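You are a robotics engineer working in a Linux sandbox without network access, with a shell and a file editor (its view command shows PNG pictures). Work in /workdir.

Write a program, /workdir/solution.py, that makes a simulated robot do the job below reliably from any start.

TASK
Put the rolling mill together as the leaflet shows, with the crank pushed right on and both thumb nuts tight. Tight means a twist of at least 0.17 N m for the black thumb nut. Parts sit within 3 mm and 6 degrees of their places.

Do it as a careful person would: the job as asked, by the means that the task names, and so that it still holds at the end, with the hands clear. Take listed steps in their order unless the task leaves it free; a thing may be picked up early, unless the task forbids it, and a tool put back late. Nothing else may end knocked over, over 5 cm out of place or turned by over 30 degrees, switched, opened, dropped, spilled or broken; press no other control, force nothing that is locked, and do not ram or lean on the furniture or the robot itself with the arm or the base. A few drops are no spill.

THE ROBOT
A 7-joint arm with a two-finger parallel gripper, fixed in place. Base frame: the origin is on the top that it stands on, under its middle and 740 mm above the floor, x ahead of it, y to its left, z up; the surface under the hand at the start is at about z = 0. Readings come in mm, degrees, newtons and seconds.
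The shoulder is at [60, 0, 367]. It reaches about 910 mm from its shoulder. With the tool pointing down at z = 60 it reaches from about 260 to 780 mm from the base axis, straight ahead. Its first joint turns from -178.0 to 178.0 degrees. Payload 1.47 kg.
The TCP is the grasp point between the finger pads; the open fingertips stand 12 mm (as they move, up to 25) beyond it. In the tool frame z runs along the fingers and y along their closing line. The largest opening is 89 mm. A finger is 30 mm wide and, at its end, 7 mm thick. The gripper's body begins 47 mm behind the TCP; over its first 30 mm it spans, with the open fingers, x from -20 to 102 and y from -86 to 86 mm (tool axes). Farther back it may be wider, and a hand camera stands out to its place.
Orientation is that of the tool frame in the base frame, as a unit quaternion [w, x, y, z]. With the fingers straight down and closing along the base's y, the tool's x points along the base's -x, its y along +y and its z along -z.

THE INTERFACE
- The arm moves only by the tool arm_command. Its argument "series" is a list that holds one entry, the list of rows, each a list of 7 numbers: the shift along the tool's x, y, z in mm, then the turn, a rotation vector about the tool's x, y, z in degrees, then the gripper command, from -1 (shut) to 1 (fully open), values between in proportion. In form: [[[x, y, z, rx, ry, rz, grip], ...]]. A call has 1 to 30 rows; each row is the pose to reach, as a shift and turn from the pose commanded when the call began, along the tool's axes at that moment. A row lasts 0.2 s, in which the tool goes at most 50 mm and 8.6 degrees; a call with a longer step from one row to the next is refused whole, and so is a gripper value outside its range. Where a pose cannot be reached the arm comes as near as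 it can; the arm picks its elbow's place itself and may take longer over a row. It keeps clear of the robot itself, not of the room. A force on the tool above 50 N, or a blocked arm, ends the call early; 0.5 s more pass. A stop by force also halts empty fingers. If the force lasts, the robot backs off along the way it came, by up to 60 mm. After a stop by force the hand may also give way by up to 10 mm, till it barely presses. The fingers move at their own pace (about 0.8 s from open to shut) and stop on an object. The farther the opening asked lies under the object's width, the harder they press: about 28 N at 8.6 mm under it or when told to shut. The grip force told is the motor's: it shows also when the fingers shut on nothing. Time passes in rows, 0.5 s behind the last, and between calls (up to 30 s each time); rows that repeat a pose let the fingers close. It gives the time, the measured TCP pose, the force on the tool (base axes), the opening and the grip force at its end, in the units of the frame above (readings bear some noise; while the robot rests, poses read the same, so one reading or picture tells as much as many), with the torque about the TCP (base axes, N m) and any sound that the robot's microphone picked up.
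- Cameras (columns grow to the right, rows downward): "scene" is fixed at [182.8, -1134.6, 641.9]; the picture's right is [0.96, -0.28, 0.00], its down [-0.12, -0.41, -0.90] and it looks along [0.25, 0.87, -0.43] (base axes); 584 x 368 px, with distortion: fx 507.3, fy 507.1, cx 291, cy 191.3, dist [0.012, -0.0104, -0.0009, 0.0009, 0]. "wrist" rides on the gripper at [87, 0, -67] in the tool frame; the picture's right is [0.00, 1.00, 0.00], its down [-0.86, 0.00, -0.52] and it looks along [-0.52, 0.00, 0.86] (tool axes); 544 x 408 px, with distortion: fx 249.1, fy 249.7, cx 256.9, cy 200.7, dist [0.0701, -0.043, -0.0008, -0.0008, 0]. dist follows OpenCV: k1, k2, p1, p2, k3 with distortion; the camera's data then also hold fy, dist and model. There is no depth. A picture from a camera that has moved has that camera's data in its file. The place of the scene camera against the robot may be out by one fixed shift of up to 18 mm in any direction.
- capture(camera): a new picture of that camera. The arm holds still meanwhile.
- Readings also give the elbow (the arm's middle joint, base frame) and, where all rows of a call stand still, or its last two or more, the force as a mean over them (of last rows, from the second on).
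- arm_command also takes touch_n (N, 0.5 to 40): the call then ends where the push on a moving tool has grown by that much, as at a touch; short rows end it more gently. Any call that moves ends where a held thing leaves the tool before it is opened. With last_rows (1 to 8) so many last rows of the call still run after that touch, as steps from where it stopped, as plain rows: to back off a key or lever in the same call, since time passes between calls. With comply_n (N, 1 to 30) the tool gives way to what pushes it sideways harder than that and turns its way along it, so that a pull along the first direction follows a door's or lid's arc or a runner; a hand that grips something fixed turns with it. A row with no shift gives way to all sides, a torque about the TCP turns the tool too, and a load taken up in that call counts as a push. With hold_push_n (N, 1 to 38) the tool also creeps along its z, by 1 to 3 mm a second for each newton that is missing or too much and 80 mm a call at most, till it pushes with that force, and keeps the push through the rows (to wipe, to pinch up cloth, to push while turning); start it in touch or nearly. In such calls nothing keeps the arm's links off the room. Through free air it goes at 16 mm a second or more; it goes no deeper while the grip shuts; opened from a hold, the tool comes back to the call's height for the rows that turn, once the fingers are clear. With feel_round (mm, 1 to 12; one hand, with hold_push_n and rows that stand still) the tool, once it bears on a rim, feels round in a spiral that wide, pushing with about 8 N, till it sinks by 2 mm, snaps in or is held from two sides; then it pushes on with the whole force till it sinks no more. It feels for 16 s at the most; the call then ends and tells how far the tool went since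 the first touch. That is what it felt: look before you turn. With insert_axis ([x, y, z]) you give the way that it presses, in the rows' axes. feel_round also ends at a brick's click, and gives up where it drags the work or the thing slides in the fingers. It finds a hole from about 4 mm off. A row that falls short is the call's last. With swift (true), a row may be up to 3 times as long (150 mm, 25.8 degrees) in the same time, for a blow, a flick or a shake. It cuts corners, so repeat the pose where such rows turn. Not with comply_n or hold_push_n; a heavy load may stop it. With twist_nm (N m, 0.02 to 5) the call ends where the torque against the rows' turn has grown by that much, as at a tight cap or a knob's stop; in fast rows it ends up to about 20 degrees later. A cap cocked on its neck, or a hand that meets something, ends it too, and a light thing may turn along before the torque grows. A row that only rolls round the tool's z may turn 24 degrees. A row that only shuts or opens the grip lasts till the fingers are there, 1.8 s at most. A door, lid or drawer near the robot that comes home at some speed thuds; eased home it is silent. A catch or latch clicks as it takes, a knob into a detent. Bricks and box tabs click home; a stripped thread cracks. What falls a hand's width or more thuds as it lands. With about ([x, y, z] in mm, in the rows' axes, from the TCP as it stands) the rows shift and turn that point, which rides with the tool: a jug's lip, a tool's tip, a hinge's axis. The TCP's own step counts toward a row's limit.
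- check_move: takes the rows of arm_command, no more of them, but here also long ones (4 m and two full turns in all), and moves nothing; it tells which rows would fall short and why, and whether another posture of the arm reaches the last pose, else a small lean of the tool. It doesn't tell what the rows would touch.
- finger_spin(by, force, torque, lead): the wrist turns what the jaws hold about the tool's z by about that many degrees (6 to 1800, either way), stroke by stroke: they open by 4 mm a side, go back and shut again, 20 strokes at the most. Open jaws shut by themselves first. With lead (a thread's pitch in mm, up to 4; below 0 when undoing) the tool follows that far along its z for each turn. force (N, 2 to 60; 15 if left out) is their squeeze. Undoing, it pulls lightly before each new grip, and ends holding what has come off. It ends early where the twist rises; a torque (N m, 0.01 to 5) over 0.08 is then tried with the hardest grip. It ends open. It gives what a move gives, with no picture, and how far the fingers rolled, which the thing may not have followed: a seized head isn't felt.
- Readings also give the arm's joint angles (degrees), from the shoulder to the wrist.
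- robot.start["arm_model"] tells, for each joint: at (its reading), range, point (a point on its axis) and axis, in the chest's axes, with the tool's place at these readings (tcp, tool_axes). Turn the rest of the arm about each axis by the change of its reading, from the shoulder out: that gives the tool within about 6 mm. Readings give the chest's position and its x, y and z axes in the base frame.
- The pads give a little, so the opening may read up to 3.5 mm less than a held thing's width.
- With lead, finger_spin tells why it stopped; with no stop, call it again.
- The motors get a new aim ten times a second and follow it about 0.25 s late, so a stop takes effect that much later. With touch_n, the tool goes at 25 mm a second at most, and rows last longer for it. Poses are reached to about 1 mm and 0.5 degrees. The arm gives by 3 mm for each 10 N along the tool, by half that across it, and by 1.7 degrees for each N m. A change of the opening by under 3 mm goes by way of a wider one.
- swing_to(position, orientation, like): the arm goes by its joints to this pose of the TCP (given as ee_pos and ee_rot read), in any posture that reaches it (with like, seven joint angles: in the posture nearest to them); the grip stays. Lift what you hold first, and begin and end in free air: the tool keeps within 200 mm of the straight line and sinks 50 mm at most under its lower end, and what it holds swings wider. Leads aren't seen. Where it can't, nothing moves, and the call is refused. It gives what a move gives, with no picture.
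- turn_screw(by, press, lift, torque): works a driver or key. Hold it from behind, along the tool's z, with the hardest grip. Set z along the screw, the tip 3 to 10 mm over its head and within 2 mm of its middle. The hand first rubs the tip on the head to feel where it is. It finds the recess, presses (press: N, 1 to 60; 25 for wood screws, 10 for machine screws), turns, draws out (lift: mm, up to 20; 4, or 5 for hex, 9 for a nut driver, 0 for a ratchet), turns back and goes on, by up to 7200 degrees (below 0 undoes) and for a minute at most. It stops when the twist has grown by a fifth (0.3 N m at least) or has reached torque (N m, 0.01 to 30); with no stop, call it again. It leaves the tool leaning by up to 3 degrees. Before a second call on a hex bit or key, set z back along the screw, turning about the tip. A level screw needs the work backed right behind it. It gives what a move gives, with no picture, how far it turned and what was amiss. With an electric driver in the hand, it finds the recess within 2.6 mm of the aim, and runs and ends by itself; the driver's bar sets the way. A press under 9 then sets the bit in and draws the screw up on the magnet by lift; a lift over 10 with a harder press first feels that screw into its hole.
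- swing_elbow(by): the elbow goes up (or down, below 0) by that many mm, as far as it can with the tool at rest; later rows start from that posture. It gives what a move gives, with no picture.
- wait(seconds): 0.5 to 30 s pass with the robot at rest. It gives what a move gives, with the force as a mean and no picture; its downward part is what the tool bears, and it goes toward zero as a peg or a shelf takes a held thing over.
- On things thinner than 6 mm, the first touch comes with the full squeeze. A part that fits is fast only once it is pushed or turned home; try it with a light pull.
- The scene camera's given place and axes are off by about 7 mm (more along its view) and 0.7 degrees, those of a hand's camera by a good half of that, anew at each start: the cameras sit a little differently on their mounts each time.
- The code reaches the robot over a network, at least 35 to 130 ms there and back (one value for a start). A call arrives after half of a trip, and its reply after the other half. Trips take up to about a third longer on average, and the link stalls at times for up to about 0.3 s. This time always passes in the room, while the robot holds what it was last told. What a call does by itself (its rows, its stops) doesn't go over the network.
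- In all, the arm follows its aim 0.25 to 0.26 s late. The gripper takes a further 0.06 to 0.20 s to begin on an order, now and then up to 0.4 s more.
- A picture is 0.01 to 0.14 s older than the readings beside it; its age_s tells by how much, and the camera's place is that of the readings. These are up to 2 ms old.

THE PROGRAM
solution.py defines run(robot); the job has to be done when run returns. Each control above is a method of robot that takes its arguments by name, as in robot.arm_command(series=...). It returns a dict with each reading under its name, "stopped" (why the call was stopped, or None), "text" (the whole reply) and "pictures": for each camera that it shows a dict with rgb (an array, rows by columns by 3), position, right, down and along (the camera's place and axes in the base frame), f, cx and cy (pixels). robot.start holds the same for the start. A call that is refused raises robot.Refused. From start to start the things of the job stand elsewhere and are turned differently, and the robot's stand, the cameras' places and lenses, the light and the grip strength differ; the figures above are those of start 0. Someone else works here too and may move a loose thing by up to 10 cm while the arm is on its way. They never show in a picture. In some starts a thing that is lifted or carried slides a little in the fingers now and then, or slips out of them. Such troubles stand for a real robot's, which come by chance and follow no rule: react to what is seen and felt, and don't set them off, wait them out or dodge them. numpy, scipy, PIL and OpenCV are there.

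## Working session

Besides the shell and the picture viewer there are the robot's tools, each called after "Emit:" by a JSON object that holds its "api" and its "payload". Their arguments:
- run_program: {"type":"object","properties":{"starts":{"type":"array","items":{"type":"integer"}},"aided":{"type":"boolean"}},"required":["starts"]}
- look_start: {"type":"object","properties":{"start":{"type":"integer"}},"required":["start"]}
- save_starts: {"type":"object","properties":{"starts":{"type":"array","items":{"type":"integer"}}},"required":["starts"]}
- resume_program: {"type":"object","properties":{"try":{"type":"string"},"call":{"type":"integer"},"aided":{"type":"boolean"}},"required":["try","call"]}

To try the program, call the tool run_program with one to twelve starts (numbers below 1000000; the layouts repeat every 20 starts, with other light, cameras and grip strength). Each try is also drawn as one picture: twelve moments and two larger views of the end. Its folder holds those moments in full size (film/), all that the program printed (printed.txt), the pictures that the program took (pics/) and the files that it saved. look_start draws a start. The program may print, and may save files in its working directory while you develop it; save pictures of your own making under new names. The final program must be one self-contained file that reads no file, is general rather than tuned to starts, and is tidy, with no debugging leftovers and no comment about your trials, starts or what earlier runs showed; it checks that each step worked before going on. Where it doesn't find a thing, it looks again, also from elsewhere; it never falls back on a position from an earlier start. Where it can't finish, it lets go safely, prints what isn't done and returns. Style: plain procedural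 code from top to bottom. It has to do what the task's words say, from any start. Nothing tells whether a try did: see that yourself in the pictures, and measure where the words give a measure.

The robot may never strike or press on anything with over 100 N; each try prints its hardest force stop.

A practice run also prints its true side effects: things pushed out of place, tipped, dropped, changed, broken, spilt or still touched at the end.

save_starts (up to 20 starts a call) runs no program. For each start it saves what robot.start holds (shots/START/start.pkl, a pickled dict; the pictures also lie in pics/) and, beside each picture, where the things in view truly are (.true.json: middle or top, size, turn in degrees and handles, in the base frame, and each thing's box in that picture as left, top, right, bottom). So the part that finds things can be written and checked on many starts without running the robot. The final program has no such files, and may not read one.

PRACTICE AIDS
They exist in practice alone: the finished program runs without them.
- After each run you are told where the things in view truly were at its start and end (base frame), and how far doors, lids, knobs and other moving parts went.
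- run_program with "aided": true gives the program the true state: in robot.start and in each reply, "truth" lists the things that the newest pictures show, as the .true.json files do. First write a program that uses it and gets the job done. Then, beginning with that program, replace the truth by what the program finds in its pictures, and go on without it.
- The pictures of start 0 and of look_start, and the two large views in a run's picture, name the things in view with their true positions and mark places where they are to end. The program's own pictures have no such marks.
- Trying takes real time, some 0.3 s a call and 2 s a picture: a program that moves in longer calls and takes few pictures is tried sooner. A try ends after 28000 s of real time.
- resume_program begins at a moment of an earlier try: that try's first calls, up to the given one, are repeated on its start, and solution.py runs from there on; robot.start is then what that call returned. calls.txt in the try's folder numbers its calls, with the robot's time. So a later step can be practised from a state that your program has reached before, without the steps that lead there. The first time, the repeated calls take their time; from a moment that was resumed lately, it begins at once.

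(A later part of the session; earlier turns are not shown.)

View /workdir/my/t.png

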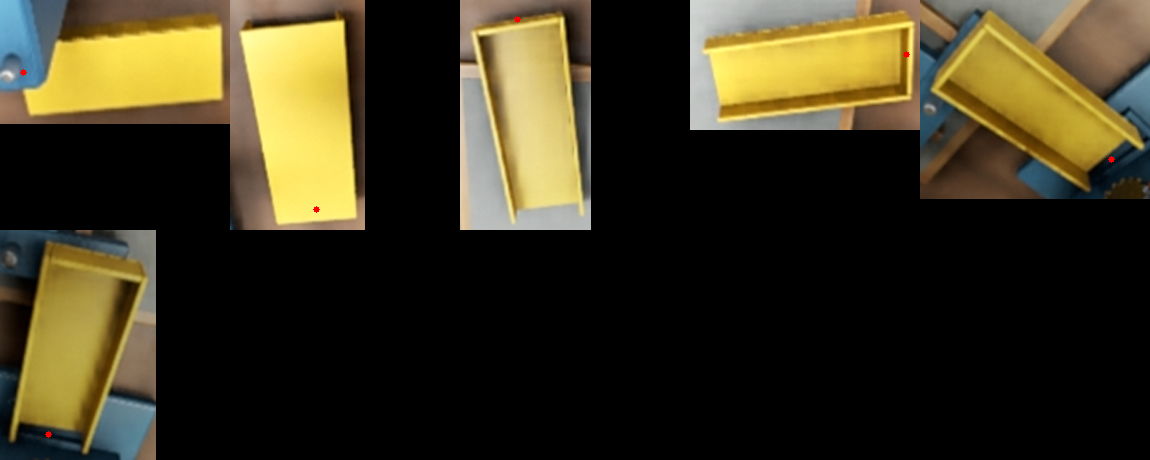

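```bash
cd /workdir && cat my/pieces && wc -l src/*.py && cat my/build.sh
```

```text
src/a_head.py src/b_solid.py src/c_parts.py src/d_sight.py src/d_match.py src/d_find.py src/e_arm.py src/f_look.py src/g_plan.py src/h_work.py src/i_job.py
   63 src/a_head.py
  120 src/b_solid.py
  109 src/c_parts.py
  197 src/d_find.py
  184 src/d_match.py
   78 src/d_sight.py
  236 src/e_arm.py
   54 src/f_look.py
  154 src/g_plan.py
  250 src/h_work.py
  370 src/i_job.py
 1815 total
[ctx3 07:10] planner: batch sifting, self-collision filter in make_choice, release up to 20 deg short of a rest (short_of). MC nearly all OK.
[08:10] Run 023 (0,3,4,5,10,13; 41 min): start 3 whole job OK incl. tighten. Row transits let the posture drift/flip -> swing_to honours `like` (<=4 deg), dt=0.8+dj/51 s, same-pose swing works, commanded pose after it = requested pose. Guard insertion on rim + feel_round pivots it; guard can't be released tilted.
#!/bin/bash
# usage: build.sh piece...   (concatenates into solution.py)
cd /workdir; cat "$@" > solution.py; python3 -m py_compile solution.py && wc -l solution.py
```

```bash
cd /workdir && cat src/a_head.py src/b_solid.py src/c_parts.py
```

```text
"""Put the rolling mill together as its leaflet shows.

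Lengths are in mm and angles in degrees. A pose is a 4x4 matrix. Every part is
a small model of convex solids; its pose is measured by laying the model's
edges over pictures of the hand camera.
"""
import functools
import itertools

import cv2
import numpy as np
from scipy import ndimage
from scipy.spatial import ConvexHull, KDTree
from scipy.spatial.transform import Rotation


# ---------------------------------------------------------------- geometry

X, Y, Z = np.eye(3)
inverse = np.linalg.inv


def unit(v):
    v = np.asarray(v, float)
    return v / (np.linalg.norm(v, axis=-1, keepdims=True) + 1e-12)


def shift(x=0.0, y=0.0, z=0.0):
    pose = np.eye(4)
    pose[:3, 3] = x, y, z
    return pose


def turn(vector):
    pose = np.eye(4)
    pose[:3, :3] = Rotation.from_rotvec(vector, degrees=True).as_matrix()
    return pose


def carry(pose, points):
    return np.asarray(points, float) @ pose[:3, :3].T + pose[:3, 3]


def turn_of(pose):
    return Rotation.from_matrix(pose[:3, :3]).as_rotvec(degrees=True)


def yaw_of(pose):
    return np.degrees(np.arctan2(pose[1, 0], pose[0, 0]))


def angle_between(a, b):
    return np.degrees(np.arccos(np.clip(unit(a) @ unit(b), -1, 1)))


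def part_of(step, share):
    return shift(*step[:3, 3] * share) @ turn(turn_of(step) * share)


def differ(a, b):
    """Distance and angle between two poses."""
    return np.linalg.norm(a[:3, 3] - b[:3, 3]), np.linalg.norm(turn_of(inverse(a) @ b))



# ------------------------------------------------------------------ solids

def loft(rings):
    """A convex solid through parallel rings of corners: its faces and edges."""
    rings = np.array(rings, float)
    n = rings.shape[1]
    middle = rings.mean((0, 1))
    following = np.roll(rings, -1, 1)
    sides = unit(np.cross(following[1:] - rings[:-1], rings[1:] - following[:-1]))
    sides *= np.sign(np.sum(sides * (rings[:-1] - middle), -1, keepdims=True))
    cap = unit(np.cross(rings[0, 1] - rings[0, 0], rings[0, 2] - rings[0, 1]))
    cap *= np.sign(cap @ (rings[-1, 0] - middle))
    bands = np.concatenate([np.tile(-cap, (1, n, 1)), sides, np.tile(cap, (1, n, 1))])
    normals = np.vstack([-cap, cap, sides.reshape(-1, 3)])
    anchors = np.vstack([rings[0, 0], rings[-1, 0], rings[:-1].reshape(-1, 3)])
    around = np.stack([rings, following, bands[:-1], bands[1:]], 2).reshape(-1, 4, 3)
    along = np.stack([rings[:-1], rings[1:], sides, np.roll(sides, 1, 1)], 2).reshape(-1, 4, 3)
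    return dict(corners=rings.reshape(-1, 3), normals=normals, offsets=np.sum(normals * anchors, 1),
                low=rings.min((0, 1)), high=rings.max((0, 1)), edges=np.vstack([around, along]),
                smooth=np.r_[np.zeros(len(around), bool), np.full(len(along), n > 8)])


def oblong(x0, x1, y0, y1, z):
    return [(x0, y0, z), (x1, y0, z), (x1, y1, z), (x0, y1, z)]


def box(x0, x1, y0, y1, z0, z1):
    return loft([oblong(x0, x1, y0, y1, z0), oblong(x0, x1, y0, y1, z1)])


def rod(axis, u, v, profile, n=24):
    """A turned solid along x or z through (u, v); the profile lists (place, radius)."""
    a = np.arange(n) * 2 * np.pi / n
    rings = [np.c_[u + r * np.cos(a), v + r * np.sin(a), np.full(n, h)] for h, r in profile]
    return loft([ring if axis == "z" else ring[:, [2, 0, 1]] for ring in rings])


def cog(teeth, root, tip):
    """A gear wheel, 10 high: a disc, and a bar for each pair of opposite teeth."""
    pitch = 360 / teeth
    tooth = [(root, -0.4), (tip, -0.13), (tip, 0.13), (root, 0.4)]
    bars = [[[carry(turn(Z * (side + pitch * (k + 0.35 + aside))), (r, 0, z)) for side in (0, 180) for r, aside in tooth]
             for z in (0, 10)] for k in range(teeth // 2)]
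    return [rod("z", 0, 0, [(0, root), (10, root)])] + [loft(bar) for bar in bars]


def depth_in(solids, points):
    """How deep points lie in a set of solids; below zero, about how far outside."""
    return np.max([np.min(s["offsets"] - points @ s["normals"].T, -1) for s in solids], 0)


def hidden(solids, points, eye):
    """Which points have one of the solids between them and the eye."""
    rays = eye - points
    near = 0.4 / np.linalg.norm(rays, axis=1)
    behind = np.zeros(len(points), bool)
    for s in solids:
        room = s["offsets"] - 0.02 - points @ s["normals"].T
        rate = rays @ s["normals"].T
        meet = room / np.where(rate == 0, 1e-9, rate)
        enter = np.maximum(np.where(rate < 0, meet, 0).max(1), near)
        behind |= enter < np.where(rate >= 0, meet, 1).min(1)
    return behind


def make_model(solids, holes=(), shown=None, spacing=1.5, paint=None, painted=1, period=360, falls=()):
    """Solids with points along their open edges, or along those of finer solids that are shown in their stead.
    Holes give only the rim at their far end."""
    shown = shown or solids
    rims = [h["edges"][len(h["corners"]) // 2:len(h["corners"])] for h in holes]
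    edges = np.vstack([s["edges"] for s in shown] + rims)
    smooth = np.concatenate([s["smooth"] for s in shown] + [np.zeros(len(r), bool) for r in rims])
    counts = np.maximum(1, np.round(np.linalg.norm(edges[:, 1] - edges[:, 0], axis=1) / spacing)).astype(int)
    index = np.repeat(np.arange(len(edges)), counts)
    share = np.concatenate([(np.arange(c) + 0.5) / c for c in counts])
    start, end, left, right = edges[index].transpose(1, 0, 2)
    points = start + (end - start) * share[:, None]
    tangents = unit(end - start)
    is_rim = index >= len(edges) - sum(map(len, rims))
    left = np.where(is_rim[:, None], right, left)
    around = [points + 0.1 * (np.cos(a) * left + np.sin(a) * np.cross(tangents, left))
              for a in (np.arange(16) + 0.5) * np.pi / 8]
    filled = sum(depth_in(shown, ring) > 0 for ring in around)
    keep = is_rim | np.where(smooth[index], filled <= 8, (filled != 8) & (filled < 15))
    corners = np.vstack([s["corners"] for s in solids])
    middle = (corners.min(0) + corners.max(0)) / 2
    skin = np.vstack([corners, points[keep & (depth_in(solids, points) > -0.1)]])
    skin = skin[np.sort(np.unique(np.round(skin / (2.5 * spacing)), axis=0, return_index=True)[1])]
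    core = np.vstack([(s["corners"] + s["corners"].mean(0)) / 2 for s in solids[:painted]])
    return dict(solids=solids, shown=shown, points=points[keep], tangents=tangents[keep], left=left[keep], right=right[keep],
                smooth=smooth[index][keep], corners=corners, skin=skin, middle=middle, half=corners.max(0) - middle,
                radius=np.linalg.norm(corners - middle, axis=1).max(), sights={}, core=core,
                paint=paint, period=period, rests=[np.eye(4), *falls])


def edges_in_sight(model, eye):
    """Indices of the edge points that are seen from an eye."""
    rays = eye - model["points"]
    left, right = np.sum(model["left"] * rays, 1) > 0, np.sum(model["right"] * rays, 1) > 0
    facing = np.flatnonzero(np.where(model["smooth"], left != right, left | right))
    return facing[~hidden(model["shown"], model["points"][facing], eye)]


def distances(model, poses, other, pose, most=25.0):
    """About how far a model at each of the poses stays from another model; below zero where they meet."""
    least = np.full(len(poses), most)
    relative = inverse(pose) @ poses
    apart = np.abs(relative[:, :3, :3] @ model["middle"] + relative[:, :3, 3] - other["middle"]) - other["half"]
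    close = np.flatnonzero(np.linalg.norm(np.maximum(apart, 0), axis=1) < model["radius"] + most)
    for part in np.array_split(close, len(close) // 40 + 1):
        for a, b, at in ((model, other, relative[part]), (other, model, inverse(relative[part]))):
            points = a["skin"] @ at[:, :3, :3].transpose(0, 2, 1) + at[:, None, :3, 3]
            for solid in b["solids"]:
                within = (points > solid["low"] - most) & (points < solid["high"] + most)
                i, j = np.nonzero(within[..., 0] & within[..., 1] & within[..., 2])
                if len(i):
                    np.minimum.at(least, part[i], -depth_in([solid], points[i, j]))
    return least


# ------------------------------------------------------------------- parts

BOTH = (1, -1)
FULL_OPENING = 89.0
STAND_OFF = 77
LENS_ON_TOOL = shift(86.5, 0, -68) @ turn(Y * -31.1) @ turn(Z * 90)


def frame_solids():
    solids = [box(-86.5, 57.3, -61.3, 61.3, 0, 12.2), box(-77.2, -73.7, -23, 23, 12.2, 16), box(-53, -49.5, -23, 23, 12.2, 16)]
    for a in BOTH:
        solids += [box(32 * a, 47.8 * a, -13.7, 13.7, 12.2, 50), box(-32, 32, 40.8 * a, 49.8 * a, 12.2, 38.7),
                   box(-77.2, -49.5, 23 * a, 26.5 * a, 12.2, 16)]
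        for b in BOTH:
            post = [oblong(32 * a, 47.8 * a, 13.7 * b, 49.8 * b, z) for z in (12.2, 122.1)]
            top = 148.4 if a == b else 134.6
            solids += [loft(post + [oblong(33.9 * a, 45.9 * a, 15.6 * b, 49.8 * b, 126)]),
                       rod("z", 40 * a, 40 * b, [(126, 2.65), (top, 2.65)], 12)]
    return solids


def flanges(height):
    return [box(8.95 * a, 11.85 * a, 12.9 * b, 16.8 * b, 0, height) for a in BOTH for b in BOTH]


def bearing_solids():
    cheeks = [loft([oblong(-11.85, 11.85, inner * b, 12.9 * b, z) for inner, z in ((6.55, 0), (6.55, 27.3), (8.95, 31))])
              for b in BOTH]
    return [box(-11.85, 11.85, -6.55, 6.55, 0, 9.4)] + cheeks + flanges(31)


def roller_solids(end, lands):
    return [rod("x", 0, 0, [(-64, 16), (-54, 16)]), rod("x", 0, 0, [(-54, 5.9), (end, 5.9)], 12)] + [
        rod("x", 0, 0, [(a, 14.9), (b, 14.9)]) for a, b in lands]


def make_models():
    """Each kind of thing with its paint, the ways it may lie, and the turn about z that leaves it alike."""
    on_x, on_y, over = [turn(Y * 90 * a) for a in BOTH], [turn(X * 90 * a) for a in BOTH], turn(X * 180)
    stand = [box(-140, 140, -130, 220, 70, 100), rod("z", 0, 0, [(0, 125), (70, 125)], 12), rod("z", 60, 0, [(100, 64), (420, 64)], 12),
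             rod("z", -100, 165, [(100, 40), (700, 40)], 12)]
    easel = loft([oblong(-210, 210, 0, 193, 0), oblong(-210, 210, 0, 193, 4), oblong(-210, 210, 150, 156, 270)])
    cradles = [box(35.5 * a, 44.5 * a, y + 6.5 * b, y + 13.5 * b, 8, 30) for a in BOTH for b in BOTH for y in (35, 100)]
    rests = [box(-120, -5, y - 4, y + 4, 8, 16) for y in (40, 100)] + [rod("z", x, y, [(8, 9), (16, 9)], 12)
                                                                       for x, y in ((85, -75), (0, -40), (-85, -40))]
    rests += [box(29, 41, 56, 84, 8, 80), rod("x", 70, 66.6, [(41, 5), (67, 5)], 12), rod("z", 85, -75, [(16, 3), (24, 3)], 12)]
    lands = [(-27, -20.5), (-14.5, -9.8), (-5.2, 0.1), (3.2, 7.3), (9.8, 27)]
    guard = [box(-9.25, -6.95, -22, 22, 0, 108), box(-6.95, 9.25, -19.7, 19.7, 105.7, 107.85)]
    guard += [box(-6.95, 9.25, 19.7 * b, 22 * b, 0, 108) for b in BOTH]
    plate = [box(-29, 29, -18, 18, 0, 10)] + [box(29 * a, 51 * a, -51, 51, 0, 10) for a in BOTH]
    plate += [rod("z", x, 0, [(10, 3.9), (23.5, 3.9)], 12) for x in (-40, 0, 40)]
    plate_holes = [rod("z", 40 * a, 40 * b, [(0, 3.5), (10, 3.5)], 12) for a in BOTH for b in BOTH]
    tee = [rod("x", 0, 46.1, [(-27.9, 6), (27.9, 6)], 16), rod("z", 0, 0, [(10, 7.2), (42, 7.2)], 12)]
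    crank = [rod("x", 0, 0, [(-12.35, 11), (12.35, 11)]), box(-5.5, 1.5, -5.4, 5.4, -47, -9),
             rod("x", 0, -39.7, [(1.5, 6.9), (36.5, 6.9)], 12)]
    bores = [rod("x", 0, 0, [(0, 6.3), (12.35 * a, 6.3)], 12) for a in BOTH]
    nut = [rod("z", 0, 0, [(5.5, 12.2), (15, 12.2)]), rod("z", 0, 0, [(0, 5.5), (5.5, 5.5)], 12)]
    return {
        "frame": make_model(frame_solids(), spacing=3, paint="blue", painted=15),
        "stand": make_model(stand, spacing=5),
        "leaflet": make_model([loft([oblong(-210, 210, 0, 4, 4), oblong(-210, 210, 150, 154, 268)])], spacing=6),
        "easel": make_model([easel], spacing=6),
        "roller tray": make_model([box(-130, 130, -145, 145, 0, 8)] + cradles, [box(-123, 123, -138, 138, 0, 8)], spacing=4),
        "gear tray": make_model([box(-135, 135, -145, 145, 0, 8)] + rests, [box(-128, 128, -138, 138, 0, 8)], spacing=4),
        "plate": make_model(plate, plate_holes, spacing=2, paint="blue", painted=3, period=180, falls=[turn(X * 165), on_x[0]]),
        "guard": make_model(guard, spacing=2, paint="yellow", painted=4, falls=on_x + on_y + [over]),
        "gear": make_model([rod("z", 0, 0, [(0, 24), (10, 24)], 36)], [rod("z", 0, 0, [(0, 4.3), (10, 4.3)], 12)],
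                           cog(24, 22.6, 25.5), paint="yellow", period=15),
        "handle": make_model(tee + [rod("z", 0, 0, [(0, 16), (10, 16)])], (), tee + cog(16, 14.6, 17.5),
                             paint="red", period=180, falls=[turn(X * 103)]),
        "long roller": make_model(roller_solids(80, [(-27, 27)]), paint="dark"),
        "long shaft": make_model([rod("x", 0, 0, [(56, 5.9), (80, 5.9)], 12)]),
        "grooved roller": make_model(roller_solids(52, lands), paint="dark"),
        "crank": make_model(crank, bores, paint="dark", falls=[turn(X * 96 * a) for a in BOTH] + [turn(Y * -80)]),
        "bearing": make_model(bearing_solids(), paint="bronze", painted=3, period=180, falls=[on_x[0], on_y[0], over]),
        "pressure block": make_model([box(-11.85, 11.85, -12.9, 12.9, 0, 12)] + flanges(12), paint="dark", period=180,
                                     falls=[on_x[0], on_y[0]]),
        "nut": make_model(nut, [rod("z", 0, 0, [(5, 3), (15, 3)], 12)], paint="dark", period=0,
                          falls=[turn(Y * 50), on_x[0], over]),
    }


MODELS = make_models()


def fingertip(gap):
    """How far the fingertips stand beyond the TCP."""
    return np.sqrt(55 ** 2 - (gap / 2 - 9) ** 2) - 30


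def finger_solids(gap):
    tip, side = fingertip(gap), gap / 2
    solids = []
    for b in BOTH:
        solids += [loft([oblong(-15, 15, side * b, (side + thick) * b, tip - back) for thick, back in ((7, 0), (13, 17), (13, 38))]),
                   loft([oblong(-17, 17, side * b, (side + 14) * b, tip - 38), oblong(-19, 19, side * b, (side + 42) * b, tip - 61),
                         oblong(-19, 19, 0, 58 * b, -100)])]
    return solids


PALM = [loft([oblong(-20, 20, -50, 50, -47), oblong(-34, 34, -50, 50, -110)]), box(58, 103, -23, 23, -115, -56),
        box(-56, -30, -22, 22, -118, -68), box(-40, 62, -42, 42, -190, -108)]


@functools.cache
def hand_model(gap):
    return make_model(finger_solids(gap) + PALM, spacing=1.6)
```

```bash
cd /workdir && cat src/d_sight.py src/d_match.py
```

```text
# ---------------------------------------------------------------- pictures

now = {"mount": np.eye(4), "white": np.ones(3), "bias": np.zeros(3)}


def make_picture(raw, gap):
    """A picture of the hand camera, with a mask of what the fingers leave free."""
    told = shift(*raw["position"])
    told[:3, :3] = Rotation.from_matrix(np.transpose([raw["right"], raw["down"], raw["along"]])).as_matrix()
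    picture = dict(rgb=raw["rgb"], told=told, focus=np.array([raw["f"], raw.get("fy", raw["f"])]),
                   centre=np.array([raw["cx"], raw["cy"]]), dist=np.array(raw.get("dist", np.zeros(5))))
    covered = np.zeros(raw["rgb"].shape[:2], np.uint8)
    for solid in finger_solids(gap) + PALM[:1]:
        seen = carry(inverse(LENS_ON_TOOL @ now["mount"]), solid["corners"])
        pixels = seen[:, :2] / np.maximum(seen[:, 2:], 8) * picture["focus"] + picture["centre"]
        cv2.fillConvexPoly(covered, cv2.convexHull(pixels.astype(np.int32)), 1)
    covered[int(picture["centre"][1] + 0.7 * picture["focus"][1]):] = 1
    picture["free"] = cv2.erode(1 - cv2.dilate(covered, np.ones((25, 25))), np.ones((7, 7)), borderValue=0)
    return picture


def eye_of(picture):
    return (picture["told"] @ now["mount"])[:3, 3]


def project(picture, points, mount=None):
    """Pixels of points; those out of the lens's field get a pixel far outside."""
    seen = carry(inverse(picture["told"] @ (now["mount"] if mount is None else mount)), points)
    depth = np.maximum(seen[..., 2], 1e-3)
    x, y = seen[..., 0] / depth, seen[..., 1] / depth
    k1, k2, p1, p2, k3 = picture["dist"]
    r = x * x + y * y
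    scale = 1 + r * (k1 + r * (k2 + r * k3)) + 2 * (p1 * y + p2 * x)
    pixels = np.stack([x * scale + p2 * r, y * scale + p1 * r], -1) * picture["focus"] + picture["centre"]
    return np.where(r[..., None] < 2.3, pixels, -1e4)


def sample(image, pixels, how=cv2.INTER_LINEAR):
    """An image's values at an array of pixels; zero outside it."""
    grid = pixels.astype(np.float32).reshape(-1, pixels.shape[-2], 2)
    return cv2.remap(image, grid, None, how).reshape(pixels.shape[:-1] + image.shape[2:])


def in_view(picture, pixels):
    return sample(picture["free"], pixels, cv2.INTER_NEAREST) > 0


def white_of(pictures):
    """The colour in which the camera shows the arm's white base."""
    spots = np.array([now["shoulder"] + (0, y, z) for y in (-10, 0, 10) for z in range(-230, -140, 10)])
    colours = np.vstack([sample(p["rgb"] * p["free"][..., None], project(p, spots)) for p in pictures]).astype(float)
    colours = colours[(colours.min(1) > 100) & (colours.max(1) < 250) & (colours.min(1) > 0.7 * colours.max(1))]
    return np.median(colours / colours[:, 1:2], 0) if len(colours) else np.ones(3)


PAINTS = ("plain", "blue", "yellow", "red", "bronze", "dark")


def paints(picture):
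    """For each pixel, from 0 to 255, how well it matches each paint."""
    def above(value, low, high):
        return np.clip((value - low) / (high - low), 0, 1)

    if "paints" not in picture:
        rgb = cv2.GaussianBlur(picture["rgb"], (0, 0), 0.7).astype(np.float32) / now["white"].astype(np.float32) + 6
        r, g, b = cv2.split(rgb)
        warm, ruddy, golden = (r - b) / (r + b), (r - g) / (r + g), (g - b) / (g + b)
        light = rgb.max(2)
        around = cv2.resize(cv2.medianBlur(picture["rgb"][::4, ::4], 21), light.shape[::-1]) / now["white"] + 6
        on_wood = above((around[..., 0] - around[..., 2]) / (around[..., 0] + around[..., 2]) - warm, 0.1, 0.17)
        layers = [above(warm, 0.17, 0.11), above(warm, -0.1, -0.18),
                  above(golden, 0.2, 0.3) * above(ruddy - 0.2 * golden, 0.12, 0.06) * above(light, 50, 80),
                  above(ruddy, 0.27, 0.37) * above(golden, 0.18, 0.1), above(warm, 0.36, 0.48) * above(ruddy, 0.08, 0.13) * above(golden, 0.12, 0.2),
                  np.maximum(above(light / around.max(2), 0.85, 0.6), 0.8 * on_wood) * above(warm, 0.16, 0.08) * above(warm, -0.24, -0.16)]
        picture["paints"] = (255 * np.dstack(layers)).astype(np.uint8)
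    return picture["paints"]


# ---------------------------------------------------------------- matching

things = [dict(kind="stand", pose=np.eye(4))]


def shades(picture):
    if "shades" not in picture:
        picture["shades"] = cv2.GaussianBlur((picture["rgb"] / np.float32(255)) ** np.float32(0.8), (0, 0), 0.6)
    return picture["shades"]


def grain(picture):
    """The direction of the edge at each pixel, as a complex number of twice its angle; near 0 where there is none."""
    if "grain" not in picture:
        slope = (cv2.Sobel(shades(picture), -1, 1, 0) + 1j * cv2.Sobel(shades(picture), -1, 0, 1)) / 8
        field = (slope ** 2).sum(2) / ((np.abs(slope) ** 2).sum(2) + 0.03 ** 2)
        picture["grain"] = (field * picture["free"]).astype(np.complex64)
    return picture["grain"]


def centre_of(thing):
    return carry(thing["pose"], MODELS[thing["kind"]]["middle"])


def screened(points, eye, screens):
    """Which points are hidden from an eye by other things."""
    behind = np.zeros(len(points), bool)
    for thing in screens:
        model, back = MODELS[thing["kind"]], inverse(thing["pose"])
        rays, to_thing = unit(points - eye), centre_of(thing) - eye
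        near = np.flatnonzero(to_thing @ to_thing - (rays @ to_thing) ** 2 < model["radius"] ** 2)
        if len(near):
            behind[near] |= hidden(model["solids"], carry(back, points[near]), carry(back, eye))
    return behind


def outline(model, pose, picture, most, screens=()):
    """Some of the model's edge points that a picture shows, their pixels, and the way across each edge."""
    eye = eye_of(picture)
    local = carry(inverse(pose), eye) - model["middle"]
    span = np.linalg.norm(local)
    key = (*np.round(local / span * 12).tolist(), round(np.log(span) * 4))
    if key not in model["sights"]:
        model["sights"][key] = edges_in_sight(model, local + model["middle"]).astype(np.int16)
    seen = model["sights"][key]
    seen = seen[np.linspace(0, len(seen) - 1, min(most, len(seen))).astype(int)]
    points = carry(pose, model["points"][seen])
    pixels, ahead = project(picture, np.stack([points, points + model["tangents"][seen] @ pose[:3, :3].T]))
    keep = in_view(picture, pixels) & ~screened(points, eye, screens) & (np.abs(ahead - pixels).max(1) * span > 60)
    return model["points"][seen[keep]], pixels[keep], unit(ahead - pixels)[keep, ::-1] * (1, -1), keep.mean()


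def nearest_edges(picture, pixels, across, spread):
    """How far along each given direction the nearest clear edge lies, and how clear it is."""
    steps = np.arange(-2 * spread - 2, 2 * spread + 2.01, 0.5)
    line = pixels[:, None] + steps[:, None] * across[:, None]
    before, profile, after = [sample(shades(picture), line + k * across[:, None, ::-1] * (1, -1), cv2.INTER_CUBIC)
                              for k in (-1, 0, 1)]
    profile = (before + profile + after) / 3
    slope = np.linalg.norm(profile[:, 2:] - profile[:, :-2], axis=2)
    slope *= slope > 0.6 * np.linalg.norm(after - before, axis=2)[:, 1:-1]
    a, b, c = slope[:, :-2], slope[:, 1:-1], slope[:, 2:]
    merit = ((b >= a) & (b > c)) * np.minimum(b, 0.15) * np.exp(-0.5 * (steps[2:-2] / spread) ** 2)
    best = merit.argmax(1)
    a, b, c, merit = (v[np.arange(len(pixels)), best] for v in (a, b, c, merit))
    offset = steps[2:-2][best] + 0.25 * (a - c) / np.minimum(a - 2 * b + c, -1e-9)
    return offset * (merit > 0), np.clip((b - 0.015) / 0.05, 0, 1) * (merit > 0)


LOOSE = np.array([20, 20, 20, 15, 15, 15.0])
ON_TABLE = np.array([20, 20, 0, 0, 0, 15.0])


def refine(kind, pose, pictures, play=LOOSE, spreads=(2.5, 1.5, 1, 1), screens=(), calibrate=False, most=300, axes=np.eye(3)):
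    """Draw a model's edges onto those of the pictures. Play is how far the pose may give, along and
    about the axes; with calibrate the camera's seat on the hand gives too."""
    model = MODELS[kind]
    play = np.r_[play, np.array([8, 8, 8, 1, 1, 1.0]) * calibrate]
    free, gone = np.flatnonzero(play), np.zeros(12)

    def changed(step):
        middle = carry(pose, model["middle"])
        return (shift(*(middle + axes @ step[:3])) @ turn(axes @ step[3:6]) @ shift(*-middle) @ pose,
                now["mount"] @ shift(*step[6:9]) @ turn(step[9:]))

    for spread in spreads:
        trials = [changed(0.1 * np.eye(12)[k]) for k in free]
        rates, offsets, weights = [np.zeros((0, len(free)))], [[]], [[]]
        for picture in pictures:
            points, pixels, across, _ = outline(model, pose, picture, most, screens)
            if len(points) > 5:
                offset, clear = nearest_edges(picture, pixels, across, spread)
                moved = np.array([project(picture, carry(p, points), m) for p, m in trials])
                rates.append(10 * np.sum((moved - pixels) * across, 2).T)
                offsets.append(offset)
                weights.append(clear)
        rates, offsets, weights = np.vstack(rates), np.concatenate(offsets), np.concatenate(weights)
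        step, pull = np.zeros(12), 4 / play[free] ** 2
        for k in range(6):
            trust = weights / (1 + ((offsets - rates @ step[free]) / (spread * max(0.5, 1.1 - 0.2 * k))) ** 2)
            step[free] = np.linalg.solve(rates.T @ (rates * trust[:, None]) + np.diag(pull + 0.05),
                                         rates.T @ (trust * offsets) - pull * gone[free])
        pose, now["mount"] = changed(step)
        gone += step
    return pose


def agreement(kind, pose, pictures, screens=(), least=0.6):
    """The share of a model's edges that the pictures bear out, from 0 to 1; less if they show under a least part of it."""
    found, total = 0, 0
    for picture in pictures:
        points, pixels, across, share = outline(MODELS[kind], pose, picture, 300, screens)
        if len(points) > 5:
            offset, clear = nearest_edges(picture, pixels, across, 1)
            found += share * np.mean(clear * np.exp(-0.5 * (offset / 0.8) ** 2))
            total += share
    return found / max(total, least)


def proof(kind, pose, pictures, screens, bar=0.35):
    """How much of the pictures a model explains: each edge point counts by how far its match lies above a bar."""
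    total = 0
    for picture in pictures:
        points, pixels, across, _ = outline(MODELS[kind], pose, picture, 1500, screens)
        if len(points) > 5:
            offset, clear = nearest_edges(picture, pixels, across, 1)
            total += np.sum(clear * np.exp(-0.5 * offset ** 2) - bar) * 200 / np.linalg.norm(eye_of(picture) - pose[:3, 3])
    return total


def search(kind, place, pictures, rests, floors, reach, pitch):
    """The best pose for each way to lie, among all turns and shifts that bring the model's paint near a place."""
    model = MODELS[kind]
    spot, grid = model["core"].mean(0), np.arange(-reach, reach + 0.1, pitch)
    arm = np.linalg.norm((model["corners"] - spot)[:, :2], axis=1).max()
    blurs = [max(0.1, 0.4 * pitch * p["focus"][0] / np.linalg.norm(eye_of(p) - place) - 0.5) for p in pictures]
    fields = [cv2.GaussianBlur(np.dstack([grain(p).real, grain(p).imag]), (0, 0), blur).view(np.complex64)[..., 0]
              for p, blur in zip(pictures, blurs)]
    results = []
    for rest in rests:
        rest = shift(z=-carry(rest, model["corners"])[:, 2].min()) @ rest
        misses = np.abs(floors + carry(rest, spot)[2] - place[2])
        feet = floors[misses < misses.min() + 25]
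        shifts = np.array(list(itertools.product(grid, grid, feet - feet[0])))
        rest = shift(*-carry(rest, spot)[:2], feet[0]) @ rest
        period = model["period"] if abs(rest[2, 2]) > 0.999 else 360
        yaws = np.linspace(0, period, int(np.radians(period) * max(arm, 25) / pitch / 1.6) + 1, endpoint=False)
        poses = [shift(*place[:2]) @ turn(Z * yaw) @ rest for yaw in yaws]
        scores = np.zeros((len(poses), len(shifts)), np.float32)
        for picture, field in zip(pictures, fields):
            middle = carry(poses[0], spot)
            moves = np.round(project(picture, middle + shifts) - project(picture, middle)).astype(int) @ (1, field.shape[1])
            for k, pose in enumerate(poses):
                _, pixels, across, share = outline(model, pose, picture, 70)
                if len(pixels):
                    cells = np.round(pixels).astype(int) @ (1, field.shape[1])
                    wanted = ((across @ (1, -1j)) ** 2).astype(np.complex64)
                    scores[k] += (field.take(moves[:, None] + cells, mode="clip") @ wanted).real * share / len(cells)
        k, j = np.unravel_index(scores.argmax(), scores.shape)
        results.append((scores[k, j] / len(pictures), shift(*shifts[j]) @ poses[k]))
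    return sorted(results, key=lambda result: -result[0])


def best_views(pictures, point, count, screens=()):
    """The nearest pictures in which a point is in plain view."""
    around = point + np.array([(0, 0, 0), (15, 0, 0), (-15, 0, 0), (0, 15, 0), (0, -15, 0)])
    clear = [p for p in pictures if np.mean(in_view(p, project(p, around)) & ~screened(around, eye_of(p), screens)) > 0.7]
    return sorted(clear, key=lambda p: np.linalg.norm(eye_of(p) - point))[:count]


def vote(pictures, middle, reach, height, pitch, screens=()):
    """A level grid of points and, for each paint, how well all the pictures that see a point agree on it."""
    steps = np.arange(-reach, reach + 0.1, pitch)
    grid = np.stack(np.meshgrid(middle[0] + steps, middle[1] + steps, height, indexing="ij"), -1)[:, :, 0]
    total, count = np.zeros(grid.shape[:2] + (len(PAINTS),)), np.zeros(grid.shape[:2])
    for picture in pictures:
        pixels = project(picture, grid)
        seen = in_view(picture, pixels)
        seen[seen] = ~screened(grid[seen], eye_of(picture), screens)
        total += sample(paints(picture), pixels, cv2.INTER_NEAREST) * seen[..., None] / 255
        count += seen
    return grid, total / np.maximum(count, min(len(pictures), 2.5))[..., None]
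```

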